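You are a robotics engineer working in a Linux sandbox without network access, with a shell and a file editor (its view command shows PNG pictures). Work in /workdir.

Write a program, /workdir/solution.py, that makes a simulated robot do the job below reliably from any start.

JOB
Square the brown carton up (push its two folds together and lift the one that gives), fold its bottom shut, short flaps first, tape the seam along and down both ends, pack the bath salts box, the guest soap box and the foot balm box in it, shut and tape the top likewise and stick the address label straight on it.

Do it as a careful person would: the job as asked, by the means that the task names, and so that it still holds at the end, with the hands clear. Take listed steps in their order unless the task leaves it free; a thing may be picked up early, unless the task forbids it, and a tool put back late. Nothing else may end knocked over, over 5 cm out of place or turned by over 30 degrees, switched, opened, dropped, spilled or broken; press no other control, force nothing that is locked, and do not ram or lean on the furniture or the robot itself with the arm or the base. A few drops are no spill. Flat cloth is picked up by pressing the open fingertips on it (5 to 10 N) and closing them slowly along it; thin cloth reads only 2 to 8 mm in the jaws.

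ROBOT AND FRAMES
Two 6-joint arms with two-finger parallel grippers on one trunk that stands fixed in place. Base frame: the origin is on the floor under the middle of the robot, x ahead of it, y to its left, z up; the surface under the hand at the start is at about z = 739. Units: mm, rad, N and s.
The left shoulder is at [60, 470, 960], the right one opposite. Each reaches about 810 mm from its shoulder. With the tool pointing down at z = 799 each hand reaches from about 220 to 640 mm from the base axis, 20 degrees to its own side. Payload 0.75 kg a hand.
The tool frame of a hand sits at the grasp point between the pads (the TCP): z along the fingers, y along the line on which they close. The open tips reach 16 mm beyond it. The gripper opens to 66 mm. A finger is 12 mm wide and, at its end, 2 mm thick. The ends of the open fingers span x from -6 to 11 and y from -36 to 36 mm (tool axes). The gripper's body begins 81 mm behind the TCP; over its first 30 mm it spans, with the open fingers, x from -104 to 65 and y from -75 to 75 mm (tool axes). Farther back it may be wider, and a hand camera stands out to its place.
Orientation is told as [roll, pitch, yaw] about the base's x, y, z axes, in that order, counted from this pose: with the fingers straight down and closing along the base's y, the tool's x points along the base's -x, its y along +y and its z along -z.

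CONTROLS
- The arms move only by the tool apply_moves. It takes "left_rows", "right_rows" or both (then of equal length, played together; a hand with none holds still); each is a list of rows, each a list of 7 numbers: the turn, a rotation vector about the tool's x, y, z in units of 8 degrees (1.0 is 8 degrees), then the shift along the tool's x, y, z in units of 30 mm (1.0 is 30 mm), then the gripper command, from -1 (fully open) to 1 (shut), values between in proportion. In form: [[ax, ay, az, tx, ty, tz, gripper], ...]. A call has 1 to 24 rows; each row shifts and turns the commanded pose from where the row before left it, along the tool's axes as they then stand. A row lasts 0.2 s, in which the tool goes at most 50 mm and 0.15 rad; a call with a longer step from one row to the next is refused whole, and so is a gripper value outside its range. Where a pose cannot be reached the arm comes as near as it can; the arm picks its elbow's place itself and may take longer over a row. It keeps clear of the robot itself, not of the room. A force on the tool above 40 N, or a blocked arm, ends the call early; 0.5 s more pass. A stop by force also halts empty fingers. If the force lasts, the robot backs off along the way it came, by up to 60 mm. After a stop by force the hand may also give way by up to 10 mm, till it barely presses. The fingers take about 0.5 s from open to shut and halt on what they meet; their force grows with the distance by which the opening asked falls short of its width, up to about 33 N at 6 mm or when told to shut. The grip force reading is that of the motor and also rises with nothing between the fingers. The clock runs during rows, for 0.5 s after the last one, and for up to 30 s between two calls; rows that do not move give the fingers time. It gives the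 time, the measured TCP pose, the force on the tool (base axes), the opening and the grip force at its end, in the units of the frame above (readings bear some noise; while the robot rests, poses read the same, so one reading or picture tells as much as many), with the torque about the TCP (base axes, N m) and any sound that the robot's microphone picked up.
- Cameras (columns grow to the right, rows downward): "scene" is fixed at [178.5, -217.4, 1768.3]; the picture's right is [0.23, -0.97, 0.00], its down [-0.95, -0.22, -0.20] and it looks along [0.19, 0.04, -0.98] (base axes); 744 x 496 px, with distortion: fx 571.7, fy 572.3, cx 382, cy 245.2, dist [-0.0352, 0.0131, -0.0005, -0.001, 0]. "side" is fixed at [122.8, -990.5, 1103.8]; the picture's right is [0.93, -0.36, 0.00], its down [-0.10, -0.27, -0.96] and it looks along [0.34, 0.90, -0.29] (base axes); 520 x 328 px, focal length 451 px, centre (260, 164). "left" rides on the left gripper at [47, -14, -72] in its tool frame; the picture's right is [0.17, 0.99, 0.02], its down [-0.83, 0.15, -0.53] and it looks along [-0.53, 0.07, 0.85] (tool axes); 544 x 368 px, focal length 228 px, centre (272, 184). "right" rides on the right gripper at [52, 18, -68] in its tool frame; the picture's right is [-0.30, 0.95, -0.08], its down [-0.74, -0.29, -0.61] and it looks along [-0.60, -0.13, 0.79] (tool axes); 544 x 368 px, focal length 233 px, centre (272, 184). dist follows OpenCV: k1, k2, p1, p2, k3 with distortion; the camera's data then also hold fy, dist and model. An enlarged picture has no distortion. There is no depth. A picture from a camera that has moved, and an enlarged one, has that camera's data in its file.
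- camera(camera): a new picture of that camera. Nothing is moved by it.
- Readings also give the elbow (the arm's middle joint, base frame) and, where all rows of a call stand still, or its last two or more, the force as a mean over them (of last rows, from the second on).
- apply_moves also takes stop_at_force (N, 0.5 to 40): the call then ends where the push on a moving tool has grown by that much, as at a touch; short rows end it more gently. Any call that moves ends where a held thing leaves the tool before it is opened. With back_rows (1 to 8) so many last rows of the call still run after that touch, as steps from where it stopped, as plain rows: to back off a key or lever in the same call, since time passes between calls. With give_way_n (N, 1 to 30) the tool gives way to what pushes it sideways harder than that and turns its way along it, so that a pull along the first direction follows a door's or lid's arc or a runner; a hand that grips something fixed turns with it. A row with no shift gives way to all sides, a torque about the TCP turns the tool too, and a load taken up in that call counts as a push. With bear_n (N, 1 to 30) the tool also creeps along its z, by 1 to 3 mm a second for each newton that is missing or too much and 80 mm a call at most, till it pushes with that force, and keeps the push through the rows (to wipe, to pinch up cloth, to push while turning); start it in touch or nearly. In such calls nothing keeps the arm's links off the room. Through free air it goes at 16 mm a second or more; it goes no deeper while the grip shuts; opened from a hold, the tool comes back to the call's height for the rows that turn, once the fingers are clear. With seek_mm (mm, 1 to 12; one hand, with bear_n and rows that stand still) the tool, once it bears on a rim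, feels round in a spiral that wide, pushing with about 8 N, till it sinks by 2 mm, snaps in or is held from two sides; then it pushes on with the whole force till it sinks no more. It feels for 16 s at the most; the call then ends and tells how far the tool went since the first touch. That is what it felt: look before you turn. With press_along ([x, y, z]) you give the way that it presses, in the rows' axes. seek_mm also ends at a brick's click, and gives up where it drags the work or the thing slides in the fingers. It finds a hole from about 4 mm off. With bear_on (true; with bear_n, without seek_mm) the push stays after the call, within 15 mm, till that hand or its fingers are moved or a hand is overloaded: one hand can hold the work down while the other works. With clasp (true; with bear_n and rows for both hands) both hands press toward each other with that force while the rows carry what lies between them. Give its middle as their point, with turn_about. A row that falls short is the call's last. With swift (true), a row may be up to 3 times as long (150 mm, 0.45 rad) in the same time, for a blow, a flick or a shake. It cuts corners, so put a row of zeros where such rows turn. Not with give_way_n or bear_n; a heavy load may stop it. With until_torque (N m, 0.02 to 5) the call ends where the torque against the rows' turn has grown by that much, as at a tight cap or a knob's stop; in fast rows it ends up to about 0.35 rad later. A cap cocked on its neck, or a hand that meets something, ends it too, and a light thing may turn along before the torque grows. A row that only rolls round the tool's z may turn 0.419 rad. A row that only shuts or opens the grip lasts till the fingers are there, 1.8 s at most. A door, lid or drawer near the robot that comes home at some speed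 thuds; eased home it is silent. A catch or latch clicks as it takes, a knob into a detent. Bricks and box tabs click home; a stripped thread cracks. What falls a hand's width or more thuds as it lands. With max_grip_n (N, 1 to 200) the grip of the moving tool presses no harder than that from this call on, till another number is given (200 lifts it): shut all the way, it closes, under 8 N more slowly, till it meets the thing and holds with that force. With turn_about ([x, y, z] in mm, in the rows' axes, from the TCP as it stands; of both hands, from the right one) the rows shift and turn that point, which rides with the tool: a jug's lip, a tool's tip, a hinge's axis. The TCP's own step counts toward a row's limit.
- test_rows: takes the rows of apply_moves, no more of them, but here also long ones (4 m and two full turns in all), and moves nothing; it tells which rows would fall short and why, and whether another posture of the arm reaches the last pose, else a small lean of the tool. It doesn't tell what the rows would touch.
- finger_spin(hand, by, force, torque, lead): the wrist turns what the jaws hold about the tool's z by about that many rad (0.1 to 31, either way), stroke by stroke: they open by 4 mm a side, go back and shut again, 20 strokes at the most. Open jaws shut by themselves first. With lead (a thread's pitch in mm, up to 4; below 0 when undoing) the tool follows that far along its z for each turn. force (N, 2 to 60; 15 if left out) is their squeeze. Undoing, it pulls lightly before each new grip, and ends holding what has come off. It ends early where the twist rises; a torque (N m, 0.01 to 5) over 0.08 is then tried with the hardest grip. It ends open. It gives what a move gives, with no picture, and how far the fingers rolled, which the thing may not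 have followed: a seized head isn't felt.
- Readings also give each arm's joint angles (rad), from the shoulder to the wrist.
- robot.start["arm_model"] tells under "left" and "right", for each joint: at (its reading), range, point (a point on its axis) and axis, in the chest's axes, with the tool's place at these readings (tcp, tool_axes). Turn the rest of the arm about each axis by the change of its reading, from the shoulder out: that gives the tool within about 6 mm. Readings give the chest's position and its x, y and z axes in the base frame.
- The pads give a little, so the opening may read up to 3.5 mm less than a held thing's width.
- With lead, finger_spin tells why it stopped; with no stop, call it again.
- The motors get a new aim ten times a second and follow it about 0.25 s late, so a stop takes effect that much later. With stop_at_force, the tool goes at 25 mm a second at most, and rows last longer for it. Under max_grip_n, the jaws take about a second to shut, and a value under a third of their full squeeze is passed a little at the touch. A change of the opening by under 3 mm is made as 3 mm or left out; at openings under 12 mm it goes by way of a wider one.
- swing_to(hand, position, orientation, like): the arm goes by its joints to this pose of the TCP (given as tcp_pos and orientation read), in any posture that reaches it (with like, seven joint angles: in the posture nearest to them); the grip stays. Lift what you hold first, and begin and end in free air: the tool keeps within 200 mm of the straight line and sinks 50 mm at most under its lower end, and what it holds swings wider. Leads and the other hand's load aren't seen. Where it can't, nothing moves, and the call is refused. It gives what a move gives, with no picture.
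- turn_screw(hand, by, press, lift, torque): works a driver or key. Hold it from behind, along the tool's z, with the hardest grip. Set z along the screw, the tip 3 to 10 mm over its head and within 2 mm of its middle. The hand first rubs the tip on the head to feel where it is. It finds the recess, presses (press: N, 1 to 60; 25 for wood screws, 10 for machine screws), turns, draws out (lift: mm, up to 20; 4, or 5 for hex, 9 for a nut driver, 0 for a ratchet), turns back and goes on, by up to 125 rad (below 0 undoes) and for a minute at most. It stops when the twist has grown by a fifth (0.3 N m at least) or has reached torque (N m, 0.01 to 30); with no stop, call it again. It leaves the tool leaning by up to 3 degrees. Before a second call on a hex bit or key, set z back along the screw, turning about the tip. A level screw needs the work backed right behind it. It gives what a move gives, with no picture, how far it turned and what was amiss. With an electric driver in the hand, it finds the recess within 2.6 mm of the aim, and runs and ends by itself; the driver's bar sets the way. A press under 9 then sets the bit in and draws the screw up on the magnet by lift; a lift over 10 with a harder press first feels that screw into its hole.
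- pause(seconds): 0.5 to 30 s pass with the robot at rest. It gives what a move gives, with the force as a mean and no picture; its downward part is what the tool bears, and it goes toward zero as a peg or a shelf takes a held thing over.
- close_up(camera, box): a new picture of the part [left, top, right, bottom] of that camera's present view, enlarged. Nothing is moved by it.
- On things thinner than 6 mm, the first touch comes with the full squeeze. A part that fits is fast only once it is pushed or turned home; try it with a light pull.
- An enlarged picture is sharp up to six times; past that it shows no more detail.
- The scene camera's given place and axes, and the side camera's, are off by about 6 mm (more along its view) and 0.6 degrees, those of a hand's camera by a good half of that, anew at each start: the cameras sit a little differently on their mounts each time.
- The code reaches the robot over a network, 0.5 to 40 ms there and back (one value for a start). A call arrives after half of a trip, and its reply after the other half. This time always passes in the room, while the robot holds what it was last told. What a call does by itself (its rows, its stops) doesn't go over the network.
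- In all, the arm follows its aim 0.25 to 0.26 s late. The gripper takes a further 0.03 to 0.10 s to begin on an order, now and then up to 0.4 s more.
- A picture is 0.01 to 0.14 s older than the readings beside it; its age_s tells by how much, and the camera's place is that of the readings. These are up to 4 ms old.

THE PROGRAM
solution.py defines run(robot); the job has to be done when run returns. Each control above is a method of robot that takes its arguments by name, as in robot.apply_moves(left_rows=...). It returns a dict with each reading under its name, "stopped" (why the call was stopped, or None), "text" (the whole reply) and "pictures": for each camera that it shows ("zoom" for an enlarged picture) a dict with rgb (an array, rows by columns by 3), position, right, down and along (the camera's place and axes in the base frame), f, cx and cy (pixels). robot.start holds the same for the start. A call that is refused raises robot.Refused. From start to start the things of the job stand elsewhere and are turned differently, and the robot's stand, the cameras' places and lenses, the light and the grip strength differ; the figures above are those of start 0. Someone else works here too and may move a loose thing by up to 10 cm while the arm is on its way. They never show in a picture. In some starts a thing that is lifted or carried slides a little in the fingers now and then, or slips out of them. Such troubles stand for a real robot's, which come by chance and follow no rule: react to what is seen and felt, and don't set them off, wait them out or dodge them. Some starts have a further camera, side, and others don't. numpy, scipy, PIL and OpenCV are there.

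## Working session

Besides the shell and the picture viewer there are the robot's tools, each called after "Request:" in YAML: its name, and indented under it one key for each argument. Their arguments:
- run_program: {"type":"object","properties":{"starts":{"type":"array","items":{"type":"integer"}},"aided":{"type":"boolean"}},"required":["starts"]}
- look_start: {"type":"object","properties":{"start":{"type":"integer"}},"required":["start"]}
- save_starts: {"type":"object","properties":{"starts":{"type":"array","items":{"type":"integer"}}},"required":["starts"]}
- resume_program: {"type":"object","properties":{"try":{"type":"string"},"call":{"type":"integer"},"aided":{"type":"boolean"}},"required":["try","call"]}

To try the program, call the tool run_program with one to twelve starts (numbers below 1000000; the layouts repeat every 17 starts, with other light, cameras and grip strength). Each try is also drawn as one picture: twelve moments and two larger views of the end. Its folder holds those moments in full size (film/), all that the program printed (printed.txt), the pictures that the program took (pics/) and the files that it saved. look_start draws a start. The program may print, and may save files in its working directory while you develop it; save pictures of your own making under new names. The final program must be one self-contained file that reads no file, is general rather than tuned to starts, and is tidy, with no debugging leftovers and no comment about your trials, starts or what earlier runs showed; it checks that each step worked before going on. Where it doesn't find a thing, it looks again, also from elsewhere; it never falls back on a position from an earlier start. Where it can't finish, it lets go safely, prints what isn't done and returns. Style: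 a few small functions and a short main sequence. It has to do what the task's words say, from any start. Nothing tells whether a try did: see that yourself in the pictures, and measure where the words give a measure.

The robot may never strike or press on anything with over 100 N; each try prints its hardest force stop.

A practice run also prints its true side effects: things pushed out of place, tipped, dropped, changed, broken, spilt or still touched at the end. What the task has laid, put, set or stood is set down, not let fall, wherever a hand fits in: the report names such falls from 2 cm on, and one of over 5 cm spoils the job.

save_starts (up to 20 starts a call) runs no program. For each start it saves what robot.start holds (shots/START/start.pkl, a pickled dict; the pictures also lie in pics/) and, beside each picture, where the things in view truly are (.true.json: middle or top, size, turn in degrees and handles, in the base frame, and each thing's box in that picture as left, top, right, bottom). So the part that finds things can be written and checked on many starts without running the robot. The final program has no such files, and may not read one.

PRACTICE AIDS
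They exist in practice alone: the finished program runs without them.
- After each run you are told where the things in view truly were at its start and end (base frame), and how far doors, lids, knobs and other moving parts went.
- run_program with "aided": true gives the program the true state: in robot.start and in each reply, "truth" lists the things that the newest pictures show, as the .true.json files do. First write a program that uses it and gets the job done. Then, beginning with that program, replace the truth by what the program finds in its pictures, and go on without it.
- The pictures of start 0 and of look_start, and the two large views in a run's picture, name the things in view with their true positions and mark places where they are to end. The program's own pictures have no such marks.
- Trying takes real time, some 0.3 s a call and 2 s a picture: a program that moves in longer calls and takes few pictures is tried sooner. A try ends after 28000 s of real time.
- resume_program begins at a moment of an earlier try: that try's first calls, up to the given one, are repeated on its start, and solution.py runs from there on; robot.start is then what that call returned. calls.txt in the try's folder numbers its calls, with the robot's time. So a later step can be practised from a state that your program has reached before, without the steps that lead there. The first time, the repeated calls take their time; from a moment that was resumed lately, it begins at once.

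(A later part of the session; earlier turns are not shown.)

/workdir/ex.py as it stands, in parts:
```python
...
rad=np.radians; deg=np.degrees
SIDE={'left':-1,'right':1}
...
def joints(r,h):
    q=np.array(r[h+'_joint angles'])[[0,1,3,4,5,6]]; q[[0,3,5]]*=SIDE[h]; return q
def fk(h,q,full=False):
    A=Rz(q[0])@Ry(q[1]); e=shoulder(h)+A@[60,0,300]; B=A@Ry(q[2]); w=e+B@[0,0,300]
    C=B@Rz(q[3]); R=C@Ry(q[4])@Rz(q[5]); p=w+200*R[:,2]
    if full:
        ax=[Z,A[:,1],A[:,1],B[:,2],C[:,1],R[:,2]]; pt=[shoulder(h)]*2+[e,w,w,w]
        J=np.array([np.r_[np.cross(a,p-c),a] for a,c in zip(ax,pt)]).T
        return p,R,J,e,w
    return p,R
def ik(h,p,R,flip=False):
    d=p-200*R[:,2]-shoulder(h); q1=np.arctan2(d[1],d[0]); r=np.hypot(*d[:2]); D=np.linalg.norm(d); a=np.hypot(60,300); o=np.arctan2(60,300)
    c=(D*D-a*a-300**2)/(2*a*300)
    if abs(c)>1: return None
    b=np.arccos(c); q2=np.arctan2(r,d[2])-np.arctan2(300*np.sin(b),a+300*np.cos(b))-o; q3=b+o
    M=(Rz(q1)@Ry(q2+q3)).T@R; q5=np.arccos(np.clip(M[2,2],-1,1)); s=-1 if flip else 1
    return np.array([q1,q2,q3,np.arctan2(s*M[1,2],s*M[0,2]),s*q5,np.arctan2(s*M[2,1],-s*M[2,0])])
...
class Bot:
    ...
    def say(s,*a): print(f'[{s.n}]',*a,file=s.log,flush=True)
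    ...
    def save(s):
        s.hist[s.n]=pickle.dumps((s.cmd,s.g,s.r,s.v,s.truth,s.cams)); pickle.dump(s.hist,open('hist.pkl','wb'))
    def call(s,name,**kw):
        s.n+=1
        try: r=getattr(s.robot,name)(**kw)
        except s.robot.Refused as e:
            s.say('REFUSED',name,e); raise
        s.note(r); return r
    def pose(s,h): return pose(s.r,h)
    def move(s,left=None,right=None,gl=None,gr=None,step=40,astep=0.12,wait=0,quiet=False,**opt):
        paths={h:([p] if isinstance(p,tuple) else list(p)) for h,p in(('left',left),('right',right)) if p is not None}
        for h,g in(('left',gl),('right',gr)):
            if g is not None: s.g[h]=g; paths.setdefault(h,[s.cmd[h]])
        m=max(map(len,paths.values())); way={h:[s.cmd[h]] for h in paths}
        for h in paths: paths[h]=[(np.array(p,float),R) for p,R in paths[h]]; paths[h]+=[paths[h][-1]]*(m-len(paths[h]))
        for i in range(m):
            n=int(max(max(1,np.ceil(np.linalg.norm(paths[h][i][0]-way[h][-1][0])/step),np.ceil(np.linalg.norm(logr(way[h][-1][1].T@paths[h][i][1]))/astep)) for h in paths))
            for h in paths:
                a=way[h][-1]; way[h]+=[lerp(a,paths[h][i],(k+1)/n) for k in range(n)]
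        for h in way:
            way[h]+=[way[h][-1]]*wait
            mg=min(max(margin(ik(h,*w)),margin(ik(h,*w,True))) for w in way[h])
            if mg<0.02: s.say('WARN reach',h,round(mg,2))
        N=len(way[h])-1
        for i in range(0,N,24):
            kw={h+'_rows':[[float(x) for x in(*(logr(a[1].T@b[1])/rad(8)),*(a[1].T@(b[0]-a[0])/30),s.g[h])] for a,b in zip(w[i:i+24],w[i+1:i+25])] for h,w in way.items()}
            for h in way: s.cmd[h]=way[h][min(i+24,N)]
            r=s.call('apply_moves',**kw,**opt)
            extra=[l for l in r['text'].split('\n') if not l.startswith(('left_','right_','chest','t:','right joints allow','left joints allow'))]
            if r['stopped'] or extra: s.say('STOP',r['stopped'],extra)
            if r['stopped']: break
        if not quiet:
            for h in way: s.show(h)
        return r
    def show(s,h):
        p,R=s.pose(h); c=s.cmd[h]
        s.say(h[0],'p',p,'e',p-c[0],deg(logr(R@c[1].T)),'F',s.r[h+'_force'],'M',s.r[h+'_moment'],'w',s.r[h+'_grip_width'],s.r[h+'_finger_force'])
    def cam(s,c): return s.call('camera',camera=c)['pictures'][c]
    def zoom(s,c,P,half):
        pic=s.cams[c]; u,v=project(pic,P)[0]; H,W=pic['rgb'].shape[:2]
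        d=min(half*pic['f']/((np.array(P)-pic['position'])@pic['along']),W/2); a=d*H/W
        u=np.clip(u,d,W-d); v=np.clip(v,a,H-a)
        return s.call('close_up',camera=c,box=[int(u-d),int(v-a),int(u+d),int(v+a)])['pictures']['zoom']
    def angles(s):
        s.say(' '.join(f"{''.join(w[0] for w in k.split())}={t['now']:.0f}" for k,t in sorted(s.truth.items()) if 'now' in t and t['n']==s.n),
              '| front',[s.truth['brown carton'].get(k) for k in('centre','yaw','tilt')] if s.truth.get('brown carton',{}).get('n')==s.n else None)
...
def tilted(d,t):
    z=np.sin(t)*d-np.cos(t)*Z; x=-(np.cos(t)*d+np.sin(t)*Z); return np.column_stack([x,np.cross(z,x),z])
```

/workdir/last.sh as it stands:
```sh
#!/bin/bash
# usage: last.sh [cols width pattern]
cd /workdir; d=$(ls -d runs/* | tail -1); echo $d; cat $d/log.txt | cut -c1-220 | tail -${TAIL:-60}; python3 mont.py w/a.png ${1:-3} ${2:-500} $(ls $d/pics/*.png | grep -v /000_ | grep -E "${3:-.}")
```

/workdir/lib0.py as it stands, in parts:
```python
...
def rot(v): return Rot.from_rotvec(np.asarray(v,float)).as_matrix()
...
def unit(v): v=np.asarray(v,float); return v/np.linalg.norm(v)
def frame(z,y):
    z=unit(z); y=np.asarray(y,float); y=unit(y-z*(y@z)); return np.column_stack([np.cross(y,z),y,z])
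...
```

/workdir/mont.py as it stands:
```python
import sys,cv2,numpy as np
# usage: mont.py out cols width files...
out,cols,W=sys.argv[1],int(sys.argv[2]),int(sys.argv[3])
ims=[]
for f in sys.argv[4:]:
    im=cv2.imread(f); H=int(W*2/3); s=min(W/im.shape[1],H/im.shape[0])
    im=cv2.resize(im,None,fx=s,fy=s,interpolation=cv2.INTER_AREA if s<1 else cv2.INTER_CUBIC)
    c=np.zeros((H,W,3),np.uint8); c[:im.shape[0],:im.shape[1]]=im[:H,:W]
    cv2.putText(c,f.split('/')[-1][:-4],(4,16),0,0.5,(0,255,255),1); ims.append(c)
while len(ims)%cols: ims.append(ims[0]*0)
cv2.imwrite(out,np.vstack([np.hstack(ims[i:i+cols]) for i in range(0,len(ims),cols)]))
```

```bash
cd /workdir; cat > fitk.py <<'EOF'
from ex import *
import sys
np.set_printoptions(precision=2)
for run,mx in (('005_start1',99),('006_start1',9),('007_start8',99),('008_start1',12)):
    H=pickle.load(open(f'runs/{run}/hist.pkl','rb'))
    for h in ['right']:
        D=[];last=None
        for n,v in H.items():
            if n>mx or n==0: continue
            cmd,g,r,*_=pickle.loads(v)
            if r['t']==last: continue
            last=r['t']
            q=joints(r,h); qc=ik(h,*cmd[h],flip=q[4]<0); qm=ik(h,*pose(r,h),flip=q[4]<0)
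            if qc is None: continue
            J=fk(h,q,True)[2]; J[:3]/=1000
            D.append((qm-qc,J,np.array(r[h+'_force']),np.array(r[h+'_moment'])))
        for name in ('pos','full','w.3','w.1'):
            A=[]
            for dq,J,F,M in D:
                if name=='pos': P=np.linalg.pinv(J[:3].T)
                elif name=='full': P=np.linalg.inv(J.T)[:3]
                else: P=np.linalg.inv(J@J.T+np.diag([0,0,0,1,1,1])*float(name[1:]))[:3]@J
                A.append(P*dq)
            A=np.vstack(A); y=np.concatenate([d[2] for d in D]); k=np.linalg.lstsq(A,y,rcond=None)[0]
            print(run,h,name,k,(y-A@k).reshape(-1,3).std(0))
EOF
python3 fitk.py
```

```text
005_start1 right pos [103.72 183.26 151.91 -10.84 239.3   -0.  ] [1.94 1.5  3.47]
005_start1 right full [ 14.8  157.13  94.34 -59.62 105.37  -4.16] [2.49 0.93 3.93]
005_start1 right w.3 [  60.59  176.14  117.07 -122.92  233.7  -134.25] [2.02 1.51 3.39]
005_start1 right w.1 [ 31.09 166.4  100.56 -86.01 154.28 -43.55] [2.33 1.14 3.62]
006_start1 right pos [157.68 123.64 185.11  66.82 197.6   -0.  ] [0.52 0.86 1.11]
006_start1 right full [-115.21   38.75   24.07  -42.69   -0.47   96.14] [1.34 1.16 0.85]
006_start1 right w.3 [-925.08   63.4    19.49 -462.75   78.63   64.38] [1.44 0.77 1.  ]
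006_start1 right w.1 [-195.76   33.26   16.75  -66.86   20.18  116.08] [1.39 1.11 0.87]
007_start8 right pos [ 67.84  41.66 330.31 -65.21 414.44  -0.  ] [3.62 1.65 1.74]
007_start8 right full [ 71.57  63.97  55.38 413.45  28.53  73.73] [3.62 1.33 2.92]
007_start8 right w.3 [  56.09   69.03  110.49 -140.91  352.07    4.17] [3.87 1.69 1.51]
007_start8 right w.1 [ 75.75  74.91  70.94 175.3   90.4  115.1 ] [3.81 1.4  2.29]
008_start1 right pos [ 79.1   70.67 215.42 -10.76 287.19   0.  ] [1.39 0.73 2.73]
008_start1 right full [ 66.1  101.43  59.03 -79.56  95.74   9.58] [1.88 0.6  2.97]
008_start1 right w.3 [ 74.78  77.08 108.31 -31.39 286.    23.45] [2.06 0.42 2.54]
008_start1 right w.1 [ 70.75  97.29  78.8  -74.45 153.95  17.55] [2.1  0.66 2.73]
```

```bash
cd /workdir; python3 - <<'EOF'
s=open('ex.py').read()
s=s.replace("""            if r['stopped'] or extra: s.say('STOP',r['stopped'],extra)
            if r['stopped']: break""","""            extra=[l for l in extra if not l.startswith('stops so far')]
            if r['stopped'] or extra: s.say('STOP',extra)
            if r['stopped']:
                if 'now the measured' in r['stopped']: s.cmd={h:s.pose(h) for h in SIDE}; s.save()
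                break""")
open('ex.py','w').write(s)
EOF
cat > solution.py <<'EOF'
import sys
sys.path.insert(0,'/workdir')
from ex import *
def run(robot):
    b=Bot(robot)
    c=b.truth['brown carton']; a=rad(c['yaw']); ex=np.array([np.cos(a),np.sin(a),0]); ey=np.cross(Z,ex)
    o=np.array([*c['centre'][:2],c['foot_top_z'][0]]); b.v.update(o=o,ex=ex,ey=ey)
    RL=tilted(ex,rad(35)); RR=tilted(-ex,rad(-5))
    tl=lambda tip:(tip-16*RL[:,2],RL); tr=lambda tip:(tip-16*RR[:,2],RR)
    b.move(tl(o-ex*122+Z*120),tr(o+ex*282+Z*120),quiet=True)
    b.move(tl(o-ex*122+Z*25),tr(o+ex*282+Z*25),step=20,quiet=True)
    b.move(tl(o-ex*122-Z*6),tr(o+ex*282-Z*6),step=5,wait=2,quiet=True)
    b.move(None,tr(o+ex*282+Z*3),step=5,wait=2,quiet=True)
    b.move(None,tr(o+ex*235+Z*3),step=4,wait=2); b.show('left'); b.angles()
    for F in (15,22,30):
        b.move(None,b.cmd['right'],wait=10,bear_n=F,press_along=[float(x) for x in RR.T@-ex],bear_on=True); b.angles()
    b.zoom('side',o+ex*280,150)
    for k in range(8):
        p,R=b.cmd['right']
        b.move(None,(p+Z*(6+2*k),R),step=2,wait=4,bear_n=30,press_along=[float(x) for x in RR.T@-ex],bear_on=True); b.angles()
        if k in(2,5,7): b.zoom('side',o+ex*75+Z*70,300); b.show('left')
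EOF
```

```text
(no output)
```

Request:
run_program:
  starts: [1]
  aided: true

```text
start 1: the program ran to its end; ended at 38 s after 20 calls; force stops 0; side effects: none; picture: runs/009_start1/film.png
truly, at the start (base frame, mm): brown carton middle [407.0, -114.0, 734.0], turned -80.0 degrees; bath salts box middle [464.0, 259.0, 751.0], turned -79.0 degrees; brown carton inside top [363.0, -122.0, 811.0], turned -80.0 degrees; guest soap box middle [323.0, 57.0, 746.0], turned 39.0 degrees; foot balm box middle [342.0, 286.0, 749.0], turned -147.0 degrees; address label middle [554.0, 130.0, 807.0], turned -88.0 degrees; brown carton left bottom flap middle [318.0, -94.0, 740.0], turned to 0.0 degrees (shut 90.0, open 0.0); brown carton front bottom flap middle [320.0, -129.0, 734.0], turned to 0.0 degrees (shut 90.0, open 0.0); brown carton left wall middle [401.0, -79.0, 740.0], turned to 2.0 degrees (shut 90.0, open 0.0); brown carton back bottom flap middle [345.0, -277.0, 743.0], turned to 0.0 degrees (shut 90.0, open 0.0); brown carton back wall middle [433.0, -262.0, 743.0], turned to 178.0 degrees (shut 90.0, open 0.0); brown carton left top flap middle [485.0, -65.0, 740.0], turned to 0.0 degrees (shut 90.0, open 0.0); brown carton right bottom flap middle [355.0, -311.0, 737.0], turned to -0.0 degrees (shut 90.0, open 0.0); brown carton front top flap middle [495.0, -99.0, 734.0], turned to 0.0 degrees (shut 90.0, open 0.0); brown carton right wall middle [439.0, -297.0, 737.0], turned to 2.0 degrees (shut 90.0, open 0.0); brown carton back top flap middle [520.0, -247.0, 743.0], turned to 0.0 degrees (shut 90.0, open 0.0)
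truly, at the end (base frame, mm): brown carton middle [416.0, -96.0, 734.0], turned -79.0 degrees; bath salts box middle [464.0, 259.0, 751.0], turned -79.0 degrees; brown carton inside top [372.0, -105.0, 811.0], turned -79.0 degrees; guest soap box middle [323.0, 57.0, 746.0], turned 39.0 degrees; foot balm box middle [342.0, 286.0, 749.0], turned -147.0 degrees; address label middle [554.0, 130.0, 807.0], turned -88.0 degrees; brown carton front top flap middle [503.0, -79.0, 734.0], turned to 0.2 degrees (shut 90.0, open 0.0); brown carton left top flap middle [493.0, -46.0, 740.0], turned to -0.0 degrees (shut 90.0, open 0.0); brown carton left wall middle [409.0, -62.0, 740.0], turned to 2.0 degrees (shut 90.0, open 0.0); label feeder middle [580.0, 131.0, 770.0], turned -88.0 degrees; brown carton back top flap middle [532.0, -227.0, 743.0], turned to 0.1 degrees (shut 90.0, open 0.0); brown carton back wall middle [444.0, -243.0, 743.0], turned to 178.0 degrees (shut 90.0, open 0.0); brown carton left bottom flap middle [326.0, -78.0, 740.0], turned to 0.0 degrees (shut 90.0, open 0.0); brown carton front bottom flap middle [329.0, -113.0, 734.0], turned to 0.0 degrees (shut 90.0, open 0.0); brown carton right top flap middle [534.0, -262.0, 737.0], turned to 0.1 degrees (shut 90.0, open 0.0); brown carton right wall middle [451.0, -278.0, 737.0], turned to 2.0 degrees (shut 90.0, open 0.0)
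truly, parts that move: brown carton left bottom flap turns from 90 (shut) to 0 (open) degrees: 0 at the start, 0 to 0 on the way, 0 at the end; brown carton front bottom flap turns from 90 (shut) to 0 (open) degrees: 0 at the start, 0 to 0 on the way, 0 at the end; brown carton left wall turns from 90 (shut) to 0 (open) degrees: 2 at the start, 2 to 2 on the way, 2 at the end; brown carton back bottom flap turns from 90 (shut) to 0 (open) degrees: 0 at the start, 0 to 0.1 on the way, 0.1 at the end; brown carton back wall turns from 90 (shut) to 0 (open) degrees: 178 at the start, 178 to 178 on the way, 178 at the end; brown carton left top flap turns from 90 (shut) to 0 (open) degrees: 0 at the start, 0 to 0 on the way, -0 at the end; brown carton right bottom flap turns from 90 (shut) to 0 (open) degrees: -0 at the start, -0.1 to -0 on the way, -0.1 at the end; brown carton front top flap turns from 90 (shut) to 0 (open) degrees: 0 at the start, 0 to 0.2 on the way, 0.2 at the end
```

```bash
/workdir/last.sh 4 380
```

```text
runs/009_start1
[5] r p [ 452.2 -368.3  750.5] e [  4.6 -24.2  -0.4] [ 0.   0.2 -3.1] F [-3.6, -12.1, 1.1] M [0.1, -0.24, -0.03] w 66.0 0.0
[5] l p [384.6  12.5 750.2] e [ 0.4 -2.7 11.1] [-0.7  0.2  0.2] F [-6.7, 10.4, 16.1] M [0.09, 0.14, 0.01] w 66.0 0.1
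[5] bbf=0 btf=0 bw=178 lbf=0 ltf=0 lw=2 rbf=-0 rtf=-0 rw=2 | front [[404.0, -106.0, 734.0], -79.0, 0]
[6] r p [ 453.5 -367.8  750.2] e [  5.9 -23.7  -0.7] [-0.4  0.3 -3.1] F [-3.3, -15.7, 1.2] M [0.06, -0.29, 0.13] w 66.0 0.1
[6] bbf=0 btf=0 bw=178 lbf=0 ltf=0 lw=2 rbf=-0 rtf=-0 rw=2 | front [[405.0, -106.0, 734.0], -79.0, 0]
[7] r p [ 455.6 -366.8  749.6] e [  8.  -22.7  -1.3] [-1.1  0.5 -3.1] F [-2.0, -22.7, 1.4] M [0.14, -0.5, 0.42] w 65.9 0.0
[7] bbf=0 btf=0 bw=178 lbf=0 ltf=0 lw=2 rbf=-0 rtf=0 rw=2 | front [[406.0, -105.0, 734.0], -79.0, 0]
[8] STOP ['stopped in row 3 (right hand): the arm was blocked (hand on something outside); the commanded pose is now the measured one']
[8] r p [ 456.6 -366.4  749.8] e [0. 0. 0.] [0. 0. 0.] F [3.4, 0.1, -0.3] M [-0.12, 0.13, 0.03] w 66.0 0.1
[8] bbf=0 btf=0 bw=178 lbf=0 ltf=-0 lw=2 rbf=-0 rtf=0 rw=2 | front [[407.0, -105.0, 734.0], -79.0, 0]
[10] r p [ 458.1 -361.8  755.1] e [ 1.5  4.6 -0.7] [-1.2  0.3 -0.8] F [-2.9, -15.5, 1.1] M [0.08, -0.11, 0.39] w 66.0 0.0
[10] bbf=0 btf=0 bw=178 lbf=0 ltf=-0 lw=2 rbf=-0 rtf=0 rw=2 | front [[410.0, -101.0, 735.0], -79.0, 1]
[11] STOP ['stopped in row 8 (right hand): the arm was blocked (hand on something outside); the commanded pose is now the measured one']
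[11] r p [ 465.1 -355.4  763.1] e [0. 0. 0.] [0. 0. 0.] F [3.3, 1.6, -0.4] M [-0.12, 0.12, 0.02] w 66.0 0.0
[11] bbf=0 btf=0 bw=178 lbf=0 ltf=-0 lw=2 rbf=-0 rtf=0 rw=2 | front [[416.0, -96.0, 734.0], -79.0, 0]
[12] r p [ 458.  -305.5  772.3] e [-7.1 49.9 -0.8] [-0.2 -0.3  0.2] F [-5.3, -2.8, 1.7] M [0.04, -0.17, 0.05] w 66.0 0.1
[12] bbf=0 btf=0 bw=178 ftf=0 lbf=0 ltf=-0 lw=2 rbf=-0 rtf=0 rw=2 | front [[416.0, -96.0, 734.0], -79.0, 0]
[13] l p [395.7  22.8 750.5] e [0. 0. 0.] [0. 0. 0.] F [-1.9, 2.3, 2.2] M [-0.03, -0.12, 0.1] w 66.0 0.1
[14] r p [ 451.1 -245.6  780.1] e [-14.  109.8  -5. ] [-0.3 -0.3  0.2] F [-5.6, -3.5, 1.2] M [0.04, -0.12, 0.07] w 66.0 0.1
[14] bbf=0 btf=0 bw=178 ftf=0 lbf=0 ltf=-0 lw=2 rbf=-0 rtf=0 rw=2 | front [[416.0, -96.0, 734.0], -79.0, 0]
[15] r p [ 444.2 -180.8  790.6] e [-20.9 174.6  -8.5] [-0.4 -0.4  0.1] F [-5.4, -5.6, 0.7] M [0.06, -0.13, 0.07] w 66.0 0.0
[15] bbf=0 btf=0 bw=178 fbf=0 ftf=0 lbf=0 ltf=-0 lw=2 rtf=0 rw=2 | front [[416.0, -96.0, 734.0], -79.0, 0]
[16] r p [ 449.  -124.3  803.4] e [-16.1 231.1 -11.7] [-0.8 -0.3 -0.1] F [-7.1, -15.7, 4.2] M [1.45, -0.13, 0.43] w 66.0 0.0
[16] bbf=0 btf=0 bw=178 fbf=0 ftf=0 lbf=0 ltf=-0 lw=2 rtf=0 rw=2 | front [[416.0, -96.0, 734.0], -79.0, 0]
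[17] l p [404.7  29.3 750.6] e [9.  6.5 0.1] [-0.2  0.5  1.8] F [-0.5, 5.8, 2.3] M [-1.43, -0.08, -0.03] w 65.8 0.1
[18] STOP ['stopped in row 13 (right hand): the arm was blocked (hand on the other arm); the commanded pose is now the measured one']
[18] r p [480.2 -99.1 806.5] e [0. 0. 0.] [0. 0. 0.] F [7.8, 6.6, -0.4] M [0.07, 0.17, -0.04] w 66.0 0.1
[18] btf=0 bw=178 fbf=0 ftf=0 lbf=0 ltf=-0 lw=2 rtf=0 rw=2 | front [[416.0, -96.0, 734.0], -79.0, 0]
[19] STOP ['right hand out of reach, approached as far as the arm can: row 4 (row 4: joint 2 at its end (1 is at the shoulder); short by 1.0 mm and 0.0 rad)']
[19] r p [488.8 -91.4 815.6] e [  8.6   7.7 -10.9] [-0.2 -0.2 -0.8] F [-4.6, -10.6, 0.2] M [0.6, -0.1, 0.14] w 66.0 0.1
[19] btf=0 bw=178 fbf=0 ftf=0 lbf=0 ltf=-0 lw=2 rtf=0 rw=2 | front [[416.0, -96.0, 734.0], -79.0, 0]
[20] l p [442.1  58.5 752.3] e [ 4.3  3.8 -0.2] [-0.1  0.7  1.7] F [-1.0, 3.6, 1.9] M [-1.03, 0.0, 0.01] w 65.8 0.1
```

View /workdir/w/a.png

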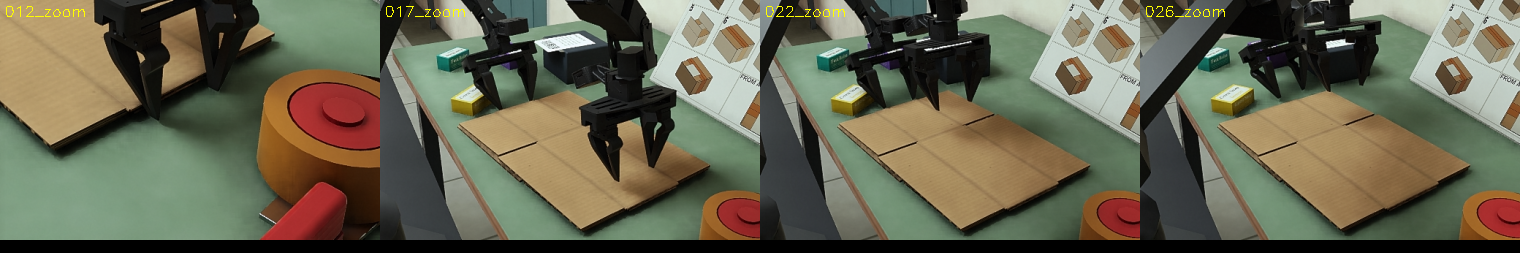

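```bash
cd /workdir
cat > solution.py <<'EOF'
import sys
sys.path.insert(0,'/workdir')
from ex import *
def run(robot):
    b=Bot(robot)
    c=b.truth['brown carton']; a=rad(c['yaw']); ex=np.array([np.cos(a),np.sin(a),0]); ey=np.cross(Z,ex)
    o=np.array([*c['centre'][:2],c['foot_top_z'][0]]); b.v.update(o=o,ex=ex,ey=ey)
    def shot(h,P,half):
        pic=b.cam(h); b.cams[h]={**pic,'rgb':pic['rgb'][:,:,:0]}; b.zoom(h,P,half)
    R=tilted(ey,rad(30))
    b.move((o-ex*125-ey*150+Z*120,R),(o+ex*275-ey*150+Z*120,R),quiet=True)
    b.move((o-ex*125-ey*150+Z*25,R),(o+ex*275-ey*150+Z*25,R))
    shot('left',o-ex*100-ey*100,60); shot('right',o+ex*250-ey*100,60)
    b.zoom('side',o+ex*260+Z*5,60)
    b.zoom('side',o+ex*75-ey*125,60)
    b.zoom('scene',o-ex*110,80)
    b.zoom('scene',o+ex*260,80)
EOF
```

```text
(no output)
```

Request:
run_program:
  starts: [5]
  aided: true

```text
start 5: the program ran to its end; ended at 4 s after 10 calls; force stops 0; side effects: none; picture: runs/010_start5/film.png
truly, at the start (base frame, mm): brown carton middle [502.0, -165.0, 736.0], turned -89.0 degrees; bath salts box middle [459.0, 61.0, 754.0], turned 167.0 degrees; brown carton inside top [457.0, -166.0, 812.0], turned -89.0 degrees; guest soap box middle [629.0, 200.0, 749.0], turned -11.0 degrees; foot balm box middle [427.0, 206.0, 752.0], turned 76.0 degrees; address label middle [619.0, 83.0, 809.0], turned -106.0 degrees; brown carton left bottom flap middle [416.0, -132.0, 742.0], turned to 0.0 degrees (shut 90.0, open 0.0); brown carton front bottom flap middle [413.0, -167.0, 736.0], turned to 0.0 degrees (shut 90.0, open 0.0); brown carton left wall middle [501.0, -130.0, 742.0], turned to 2.0 degrees (shut 90.0, open 0.0); brown carton back bottom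 flap middle [417.0, -317.0, 745.0], turned to 0.0 degrees (shut 90.0, open 0.0); brown carton right bottom flap middle [421.0, -352.0, 738.0], turned to -0.0 degrees (shut 90.0, open 0.0); brown carton back wall middle [505.0, -315.0, 745.0], turned to 178.0 degrees (shut 90.0, open 0.0); label feeder middle [643.0, 76.0, 771.0], turned -106.0 degrees; brown carton left top flap middle [586.0, -128.0, 742.0], turned to 0.0 degrees (shut 90.0, open 0.0); brown carton front top flap middle [591.0, -163.0, 736.0], turned to 0.0 degrees (shut 90.0, open 0.0); brown carton right wall middle [506.0, -350.0, 738.0], turned to 2.0 degrees (shut 90.0, open 0.0)
truly, at the end (base frame, mm): brown carton middle [502.0, -165.0, 736.0], turned -89.0 degrees; bath salts box middle [459.0, 61.0, 754.0], turned 167.0 degrees; brown carton inside top [457.0, -166.0, 812.0], turned -89.0 degrees; guest soap box middle [629.0, 200.0, 749.0], turned -11.0 degrees; foot balm box middle [427.0, 206.0, 752.0], turned 76.0 degrees; address label middle [619.0, 83.0, 809.0], turned -106.0 degrees; brown carton left bottom flap middle [416.0, -132.0, 742.0], turned to 0.0 degrees (shut 90.0, open 0.0); brown carton right bottom flap middle [421.0, -352.0, 738.0], turned to -0.0 degrees (shut 90.0, open 0.0); brown carton front bottom flap middle [413.0, -167.0, 736.0], turned to 0.0 degrees (shut 90.0, open 0.0); brown carton back bottom flap middle [417.0, -317.0, 745.0], turned to 0.0 degrees (shut 90.0, open 0.0); brown carton left wall middle [501.0, -130.0, 742.0], turned to 2.0 degrees (shut 90.0, open 0.0); brown carton right wall middle [506.0, -350.0, 738.0], turned to 2.0 degrees (shut 90.0, open 0.0); red tape gun middle [488.0, -557.0, 763.0], turned -47.0 degrees; brown carton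 back wall middle [505.0, -315.0, 745.0], turned to 178.0 degrees (shut 90.0, open 0.0); brown carton left top flap middle [586.0, -128.0, 742.0], turned to 0.0 degrees (shut 90.0, open 0.0); brown carton right top flap middle [591.0, -348.0, 738.0], turned to -0.0 degrees (shut 90.0, open 0.0)
truly, parts that move: brown carton left bottom flap turns from 90 (shut) to 0 (open) degrees: 0 at the start, 0 to 0 on the way, 0 at the end; brown carton front bottom flap turns from 90 (shut) to 0 (open) degrees: 0 at the start, 0 to 0 on the way, 0 at the end; brown carton left wall turns from 90 (shut) to 0 (open) degrees: 2 at the start, 2 to 2 on the way, 2 at the end; brown carton back bottom flap turns from 90 (shut) to 0 (open) degrees: 0 at the start, 0 to 0 on the way, 0 at the end; brown carton right bottom flap turns from 90 (shut) to 0 (open) degrees: -0 at the start, -0 to -0 on the way, -0 at the end; brown carton back wall turns from 90 (shut) to 0 (open) degrees: 178 at the start, 178 to 178 on the way, 178 at the end; brown carton left top flap turns from 90 (shut) to 0 (open) degrees: 0 at the start, 0 to 0 on the way, 0 at the end; brown carton front top flap turns from 90 (shut) to 0 (open) degrees: 0 at the start, 0 to 0 on the way, 0 at the end
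```

```bash
/workdir/last.sh 3 520 zoom
```

```text
runs/010_start5
[2] STOP ["right hand out of reach, approached as far as the arm can: row 1 (row 1: the arm can't take that pose from this posture; short by 15.0 mm and 0.0 rad)"]
[2] l p [350.2 -45.  830.1] e [ 0.4 -2.4 71.1] [-0.5 -0.2  0.1] F [1.4, -0.9, 1.7] M [0.07, 0.03, 0.07] w 66.0 0.1
[2] r p [ 358.8 -441.1  840.5] e [ 2.   1.5 81.5] [ 1.1 -0.3 -0.9] F [0.8, 1.6, 1.2] M [-0.06, 0.08, -0.12] w 66.0 0.1
```

View /workdir/w/a.png

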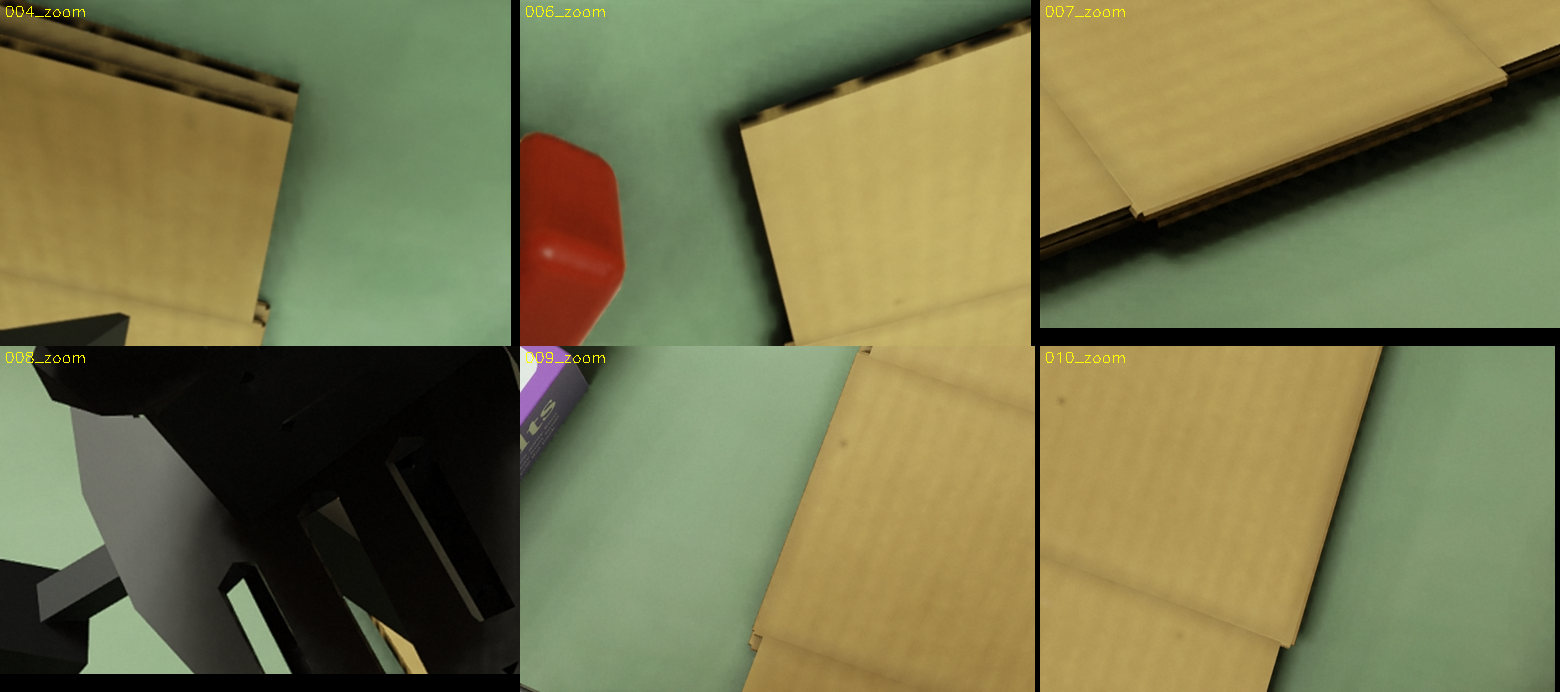

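```bash
cd /workdir
cat > solution.py <<'EOF'
import sys
sys.path.insert(0,'/workdir')
from ex import *
def run(robot):
    b=Bot(robot)
    c=b.truth['brown carton']; a=rad(c['yaw']); ex=np.array([np.cos(a),np.sin(a),0]); ey=np.cross(Z,ex)
    o=np.array([*c['centre'][:2],c['foot_top_z'][0]]); b.v.update(o=o,ex=ex,ey=ey)
    z=unit(-Z+ey*0.45+ex*0.3); RL=frame(z,ey); RR=tilted(-ex,rad(15))
    if RL[:,0]@ex>0: RL=frame(z,-ey)
    tl=lambda tip:(tip-16*RL[:,2],RL); tr=lambda tip:(tip-16*RR[:,2],RR)
    P=o-ex*20
    b.move(tl(P-ey*140+Z*120),tr(o+ex*280+Z*120),gl=1,quiet=True)
    zs=[]
    for y in (140,132,129,126,123,120,117):
        b.move(tl(P-ey*y+Z*30),step=20,quiet=True)
        b.move(tl(P-ey*y-Z*8),step=5,wait=1,quiet=True)
        tip=b.pose('left')[0]+16*RL[:,2]-o; b.say(y,tip@ey,tip[2],b.r['left_force']); zs.append(tip[2])
        if zs[-1]-zs[0]>2: break
    b.move(tl(P-ey*y-Z*18),tr(o+ex*280+Z*20),step=20,wait=1)
    b.zoom('scene',P-ey*125,70)
    b.move(None,tr(o+ex*280-Z*6),step=5,wait=2,quiet=True)
    b.move(None,tr(o+ex*280+Z*3),step=5,wait=2,quiet=True)
    b.move(None,tr(o+ex*240+Z*3),step=4,wait=2); b.angles()
    for th in (5,10,15,20,30):
        t=rad(th); p=o+ex*(92+146*np.cos(t))+Z*(146*np.sin(t)+3)
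        b.move(None,tr(p),step=6,wait=2); b.angles()
    b.zoom('side',o+ex*75+Z*70,300); b.show('left')
    b.zoom('scene',P-ey*125,170)
EOF
```

```text
(no output)
```

Request:
run_program:
  starts: [8]
  aided: true

```text
start 8: the program ran to its end; ended at 33 s after 21 calls; force stops 0; side effects: gift carton right is still touched; gift carton front bottom is still touched; picture: runs/011_start8/film.png
truly, at the start (base frame, mm): brown carton middle [495.0, -66.0, 741.0], turned -76.0 degrees; bath salts box middle [458.0, 141.0, 758.0], turned -160.0 degrees; brown carton inside top [451.0, -77.0, 818.0], turned -76.0 degrees; guest soap box middle [328.0, 153.0, 754.0], turned -63.0 degrees; foot balm box middle [361.0, 325.0, 756.0], turned 5.0 degrees; address label middle [503.0, 329.0, 814.0], turned -91.0 degrees; brown carton front bottom flap middle [408.0, -88.0, 741.0], turned to 0.0 degrees (shut 90.0, open 0.0); brown carton left bottom flap middle [404.0, -53.0, 747.0], turned to 0.0 degrees (shut 90.0, open 0.0); brown carton back bottom flap middle [445.0, -233.0, 750.0], turned to 0.0 degrees (shut 90.0, open 0.0); brown carton left wall middle [486.0, -32.0, 747.0], turned to 2.0 degrees (shut 90.0, open 0.0); label feeder middle [529.0, 328.0, 777.0], turned -91.0 degrees; brown carton back wall middle [531.0, -212.0, 750.0], turned to 178.0 degrees (shut 90.0, open 0.0); brown carton right bottom flap middle [457.0, -266.0, 744.0], turned to -0.0 degrees (shut 90.0, open 0.0); brown carton right wall middle [540.0, -246.0, 744.0], turned to 2.0 degrees (shut 90.0, open 0.0); brown carton left top flap middle [569.0, -11.0, 747.0], turned to 0.0 degrees (shut 90.0, open 0.0); brown carton front top flap middle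 [581.0, -45.0, 741.0], turned to 0.0 degrees (shut 90.0, open 0.0)
truly, at the end (base frame, mm): brown carton middle [499.0, -71.0, 742.0], turned -75.0 degrees; bath salts box middle [458.0, 141.0, 758.0], turned -160.0 degrees; brown carton inside top [454.0, -82.0, 818.0], turned -75.0 degrees; guest soap box middle [328.0, 153.0, 754.0], turned -63.0 degrees; foot balm box middle [361.0, 325.0, 756.0], turned 5.0 degrees; address label middle [503.0, 329.0, 814.0], turned -91.0 degrees; brown carton front bottom flap middle [413.0, -93.0, 741.0], turned to 0.9 degrees (shut 90.0, open 0.0); brown carton left bottom flap middle [405.0, -50.0, 778.0], turned to 0.0 degrees (shut 90.0, open 0.0); brown carton right wall middle [543.0, -243.0, 776.0], turned to 26.9 degrees (shut 90.0, open 0.0); brown carton back wall middle [532.0, -200.0, 814.0], turned to 153.1 degrees (shut 90.0, open 0.0); brown carton right bottom flap middle [461.0, -264.0, 775.0], turned to 0.2 degrees (shut 90.0, open 0.0); brown carton right top flap middle [625.0, -221.0, 777.0], turned to -0.0 degrees (shut 90.0, open 0.0); brown carton left wall middle [487.0, -28.0, 779.0], turned to 26.9 degrees (shut 90.0, open 0.0); brown carton back bottom flap middle [446.0, -223.0, 812.0], turned to 0.0 degrees (shut 90.0, open 0.0); brown carton back top flap middle [617.0, -178.0, 815.0], turned to 0.0 degrees (shut 90.0, open 0.0); red tape gun middle [737.0, -370.0, 768.0], turned -10.0 degrees
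truly, parts that move: brown carton front bottom flap turns from 90 (shut) to 0 (open) degrees: 0 at the start, 0 to 0.9 on the way, 0.9 at the end; brown carton left bottom flap turns from 90 (shut) to 0 (open) degrees: 0 at the start, 0 to 0 on the way, 0 at the end; brown carton back bottom flap turns from 90 (shut) to 0 (open) degrees: 0 at the start, 0 to 0 on the way, 0 at the end; brown carton left wall turns from 90 (shut) to 0 (open) degrees: 2 at the start, 2 to 26.9 on the way, 26.9 at the end; brown carton back wall turns from 90 (shut) to 0 (open) degrees: 178 at the start, 153.1 to 178 on the way, 153.1 at the end; brown carton right bottom flap turns from 90 (shut) to 0 (open) degrees: -0 at the start, -0 to 0.2 on the way, 0.2 at the end; brown carton right wall turns from 90 (shut) to 0 (open) degrees: 2 at the start, 2 to 26.9 on the way, 26.9 at the end; brown carton left top flap turns from 90 (shut) to 0 (open) degrees: 0 at the start, 0 to 0 on the way, 0 at the end
```

```bash
/workdir/last.sh 3 500 zoom
```

```text
runs/011_start8
[3] 140 -136.99619458455737 0.026416091726673585 [-6.5, 10.2, 11.6]
[5] 132 -128.77443798709774 0.026416091726673585 [-7.1, 12.2, 12.1]
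[7] 129 -125.45176195697486 -0.2735839082733946 [-6.1, 11.9, 11.0]
[9] 126 -121.2552981444281 2.6264160917266963 [-4.9, 7.9, 11.7]
[10] l p [368.3 -78.5 755.3] e [ 7.6 -4.  20.2] [-0.7 -1.8 -0.3] F [-5.8, 11.3, 18.4] M [0.3, 0.04, 0.14] w 0.0 20.2
[10] r p [ 565.2 -339.   778.1] e [1.5 2.7 3.6] [ 0.7 -0.1  0.1] F [0.7, -0.8, 2.7] M [-0.06, 0.14, 0.06] w 65.9 0.1
[14] r p [ 564.  -328.2  755.2] e [  9.9 -25.3  -2.3] [ 0.2  0.5 -3.5] F [7.9, -5.2, 3.4] M [0.05, 0.04, -0.22] w 65.6 0.2
[14] bbf=0 btf=0 bw=178 fbf=-0 lbf=0 ltf=0 lw=2 rbf=-0 rw=2 | front [[499.0, -71.0, 741.0], -75.0, 0]
[15] r p [ 563.4 -327.8  760.9] e [ 10.  -27.4  -9.3] [ 0.   0.6 -3.9] F [12.1, -4.1, -4.5] M [-0.02, -0.17, -0.31] w 65.9 0.1
[15] bbf=0 btf=0 bw=176 fbf=-0 lbf=0 ltf=0 lw=4 rbf=-0 rw=4 | front [[499.0, -71.0, 741.0], -75.0, 0]
[16] r p [ 562.9 -326.8  773.1] e [  9.9 -28.   -9.7] [-0.1  0.5 -3.9] F [11.7, -4.3, -3.3] M [-0.02, -0.2, -0.27] w 65.9 0.1
[16] bbf=0 btf=0 bw=171 fbf=0 lbf=0 ltf=0 lw=9 rbf=-0 rw=9 | front [[499.0, -71.0, 741.0], -75.0, 0]
[17] r p [ 561.9 -324.9  785.8] e [  9.5 -28.8  -9.4] [-0.2  0.6 -3.9] F [11.8, -5.4, -4.8] M [-0.04, -0.19, -0.28] w 65.9 0.0
[17] bbf=0 btf=0 bw=167 fbf=0 lbf=0 ltf=0 lw=13 rbf=-0 rw=13 | front [[499.0, -71.0, 741.0], -75.0, 0]
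[18] r p [ 559.6 -323.5  795.7] e [  8.2 -31.1 -11.7] [-0.3  1.1 -4.1] F [4.7, -5.7, -4.0] M [-0.02, -0.23, -0.33] w 65.9 0.1
[18] bbf=0 btf=0 bw=164 fbf=1 lbf=0 ltf=0 lw=16 rbf=-0 rw=16 | front [[499.0, -71.0, 744.0], -75.0, 2]
[19] r p [ 557.9 -313.8  819.5] e [  9.1 -31.8 -11. ] [-0.4  1.2 -4. ] F [3.0, -7.3, -2.5] M [0.01, -0.18, -0.24] w 65.9 0.1
[19] bbf=0 btf=0 bw=153 fbf=1 lbf=0 ltf=0 lw=27 rbf=0 rw=27 | front [[499.0, -71.0, 742.0], -75.0, 1]
[20] l p [368.8 -78.8 755.3] e [ 8.1 -4.3 20.2] [-0.9 -1.8 -0.2] F [-4.5, 9.8, 18.6] M [0.23, -0.02, 0.1] w 0.0 20.7
```

View /workdir/w/a.png

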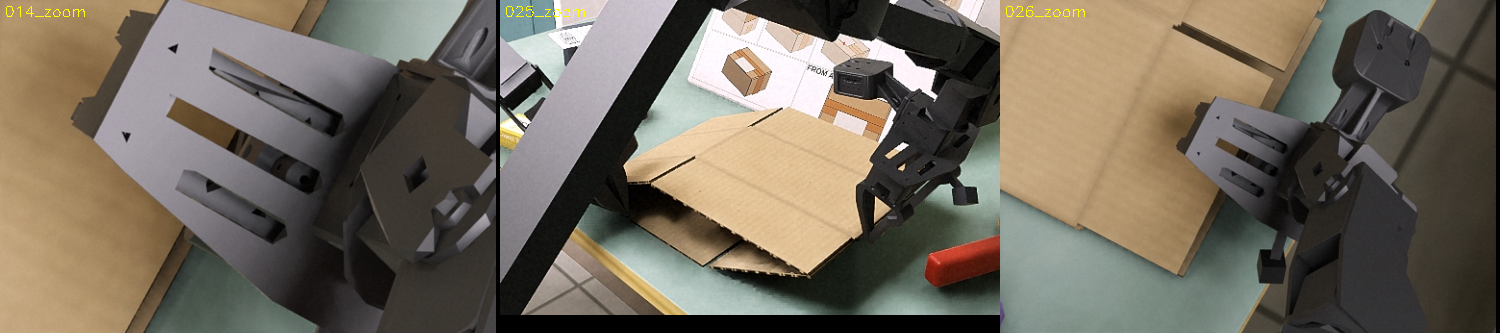

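```bash
cd /workdir
cat > solution.py <<'EOF'
import sys
sys.path.insert(0,'/workdir')
from ex import *
def run(robot):
    b=Bot(robot,('011_start8',19)); o,ex,ey=[b.v[k] for k in('o','ex','ey')]
    RR=b.cmd['right'][1]; tr=lambda tip:(tip-16*RR[:,2],RR)
    def arc(th,d=92): t=rad(th); return o+ex*(d+146*np.cos(t))+Z*(146*np.sin(t)+3)
    b.zoom('side',o+ex*75+Z*70,300)
    # tilt left hand outwards about its tip
    p,R=b.cmd['left']; tip=p+16*R[:,2]
    R2=rot(ex*rad(18))@R
    b.move((tip-16*R2[:,2],R2),astep=0.05); b.angles()
    for th in (20,10,40,55,45,35,25,55,70,85,100,115,105,95,85,75,65):
        b.move(None,tr(arc(th)),step=6,wait=2,quiet=True); b.say(th,b.r['right_force']); b.angles()
        if th in (115,65): b.zoom('side',o+ex*75+Z*70,300)
    b.move(None,tr(arc(65,150)),step=6,wait=2,quiet=True); b.angles()
    b.call('pause',seconds=20); b.angles()
    b.zoom('scene',o,300)
EOF
```

```text
(no output)
```

Request:
resume_program:
  try: "011_start8"
  call: 19
  aided: true

```text
start 8: the program ran to its end; ended at 96 s after 24 calls; force stops 0; side effects: none; picture: runs/012_start8/film.png
truly, at the start (base frame, mm): brown carton middle [495.0, -66.0, 741.0], turned -76.0 degrees; bath salts box middle [458.0, 141.0, 758.0], turned -160.0 degrees; brown carton inside top [451.0, -77.0, 818.0], turned -76.0 degrees; guest soap box middle [328.0, 153.0, 754.0], turned -63.0 degrees; foot balm box middle [361.0, 325.0, 756.0], turned 5.0 degrees; address label middle [503.0, 329.0, 814.0], turned -91.0 degrees; brown carton front bottom flap middle [408.0, -88.0, 741.0], turned to 0.0 degrees (shut 90.0, open 0.0); brown carton left bottom flap middle [404.0, -53.0, 747.0], turned to 0.0 degrees (shut 90.0, open 0.0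); brown carton back bottom flap middle [445.0, -233.0, 750.0], turned to 0.0 degrees (shut 90.0, open 0.0); brown carton left wall middle [486.0, -32.0, 747.0], turned to 2.0 degrees (shut 90.0, open 0.0); label feeder middle [529.0, 328.0, 777.0], turned -91.0 degrees; brown carton back wall middle [531.0, -212.0, 750.0], turned to 178.0 degrees (shut 90.0, open 0.0); brown carton right bottom flap middle [457.0, -266.0, 744.0], turned to -0.0 degrees (shut 90.0, open 0.0); brown carton right wall middle [540.0, -246.0, 744.0], turned to 2.0 degrees (shut 90.0, open 0.0); brown carton left top flap middle [569.0, -11.0, 747.0], turned to 0.0 degrees (shut 90.0, open 0.0); brown carton front top flap middle [581.0, -45.0, 741.0], turned to 0.0 degrees (shut 90.0, open 0.0)
truly, at the end (base frame, mm): brown carton middle [490.0, -37.0, 741.0], turned -74.0 degrees; bath salts box middle [458.0, 141.0, 758.0], turned -160.0 degrees; brown carton inside top [447.0, -49.0, 818.0], turned -74.0 degrees; guest soap box middle [328.0, 153.0, 754.0], turned -63.0 degrees; foot balm box middle [361.0, 325.0, 756.0], turned 5.0 degrees; address label middle [503.0, 329.0, 814.0], turned -91.0 degrees; brown carton front bottom flap middle [404.0, -61.0, 741.0], turned to 0.5 degrees (shut 90.0, open 0.0); brown carton left bottom flap middle [398.0, -26.0, 750.0], turned to -0.0 degrees (shut 90.0, open 0.0); brown carton back bottom flap middle [446.0, -205.0, 755.0], turned to 0.0 degrees (shut 90.0, open 0.0); brown carton left wall middle [480.0, -3.0, 750.0], turned to 4.0 degrees (shut 90.0, open 0.0); brown carton right wall middle [541.0, -214.0, 746.0], turned to 4.0 degrees (shut 90.0, open 0.0); brown carton back wall middle [531.0, -180.0, 755.0], turned to 176.0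 degrees (shut 90.0, open 0.0); brown carton right bottom flap middle [460.0, -238.0, 746.0], turned to 0.2 degrees (shut 90.0, open 0.0); brown carton right top flap middle [623.0, -191.0, 746.0], turned to -0.1 degrees (shut 90.0, open 0.0); brown carton back top flap middle [617.0, -156.0, 755.0], turned to 0.0 degrees (shut 90.0, open 0.0); brown carton front top flap middle [575.0, -12.0, 741.0], turned to 0.1 degrees (shut 90.0, open 0.0)
truly, parts that move: brown carton front bottom flap turns from 90 (shut) to 0 (open) degrees: 0 at the start, 0 to 0.9 on the way, 0.5 at the end; brown carton left bottom flap turns from 90 (shut) to 0 (open) degrees: 0 at the start, 0 to 0 on the way, -0 at the end; brown carton back bottom flap turns from 90 (shut) to 0 (open) degrees: 0 at the start, 0 to 0 on the way, 0 at the end; brown carton left wall turns from 90 (shut) to 0 (open) degrees: 2 at the start, 2 to 26.9 on the way, 4 at the end; brown carton back wall turns from 90 (shut) to 0 (open) degrees: 178 at the start, 153.1 to 178 on the way, 176 at the end; brown carton right bottom flap turns from 90 (shut) to 0 (open) degrees: -0 at the start, -0 to 0.2 on the way, 0.2 at the end; brown carton right wall turns from 90 (shut) to 0 (open) degrees: 2 at the start, 2 to 26.9 on the way, 4 at the end; brown carton left top flap turns from 90 (shut) to 0 (open) degrees: 0 at the start, 0 to 0 on the way, -0 at the end
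```

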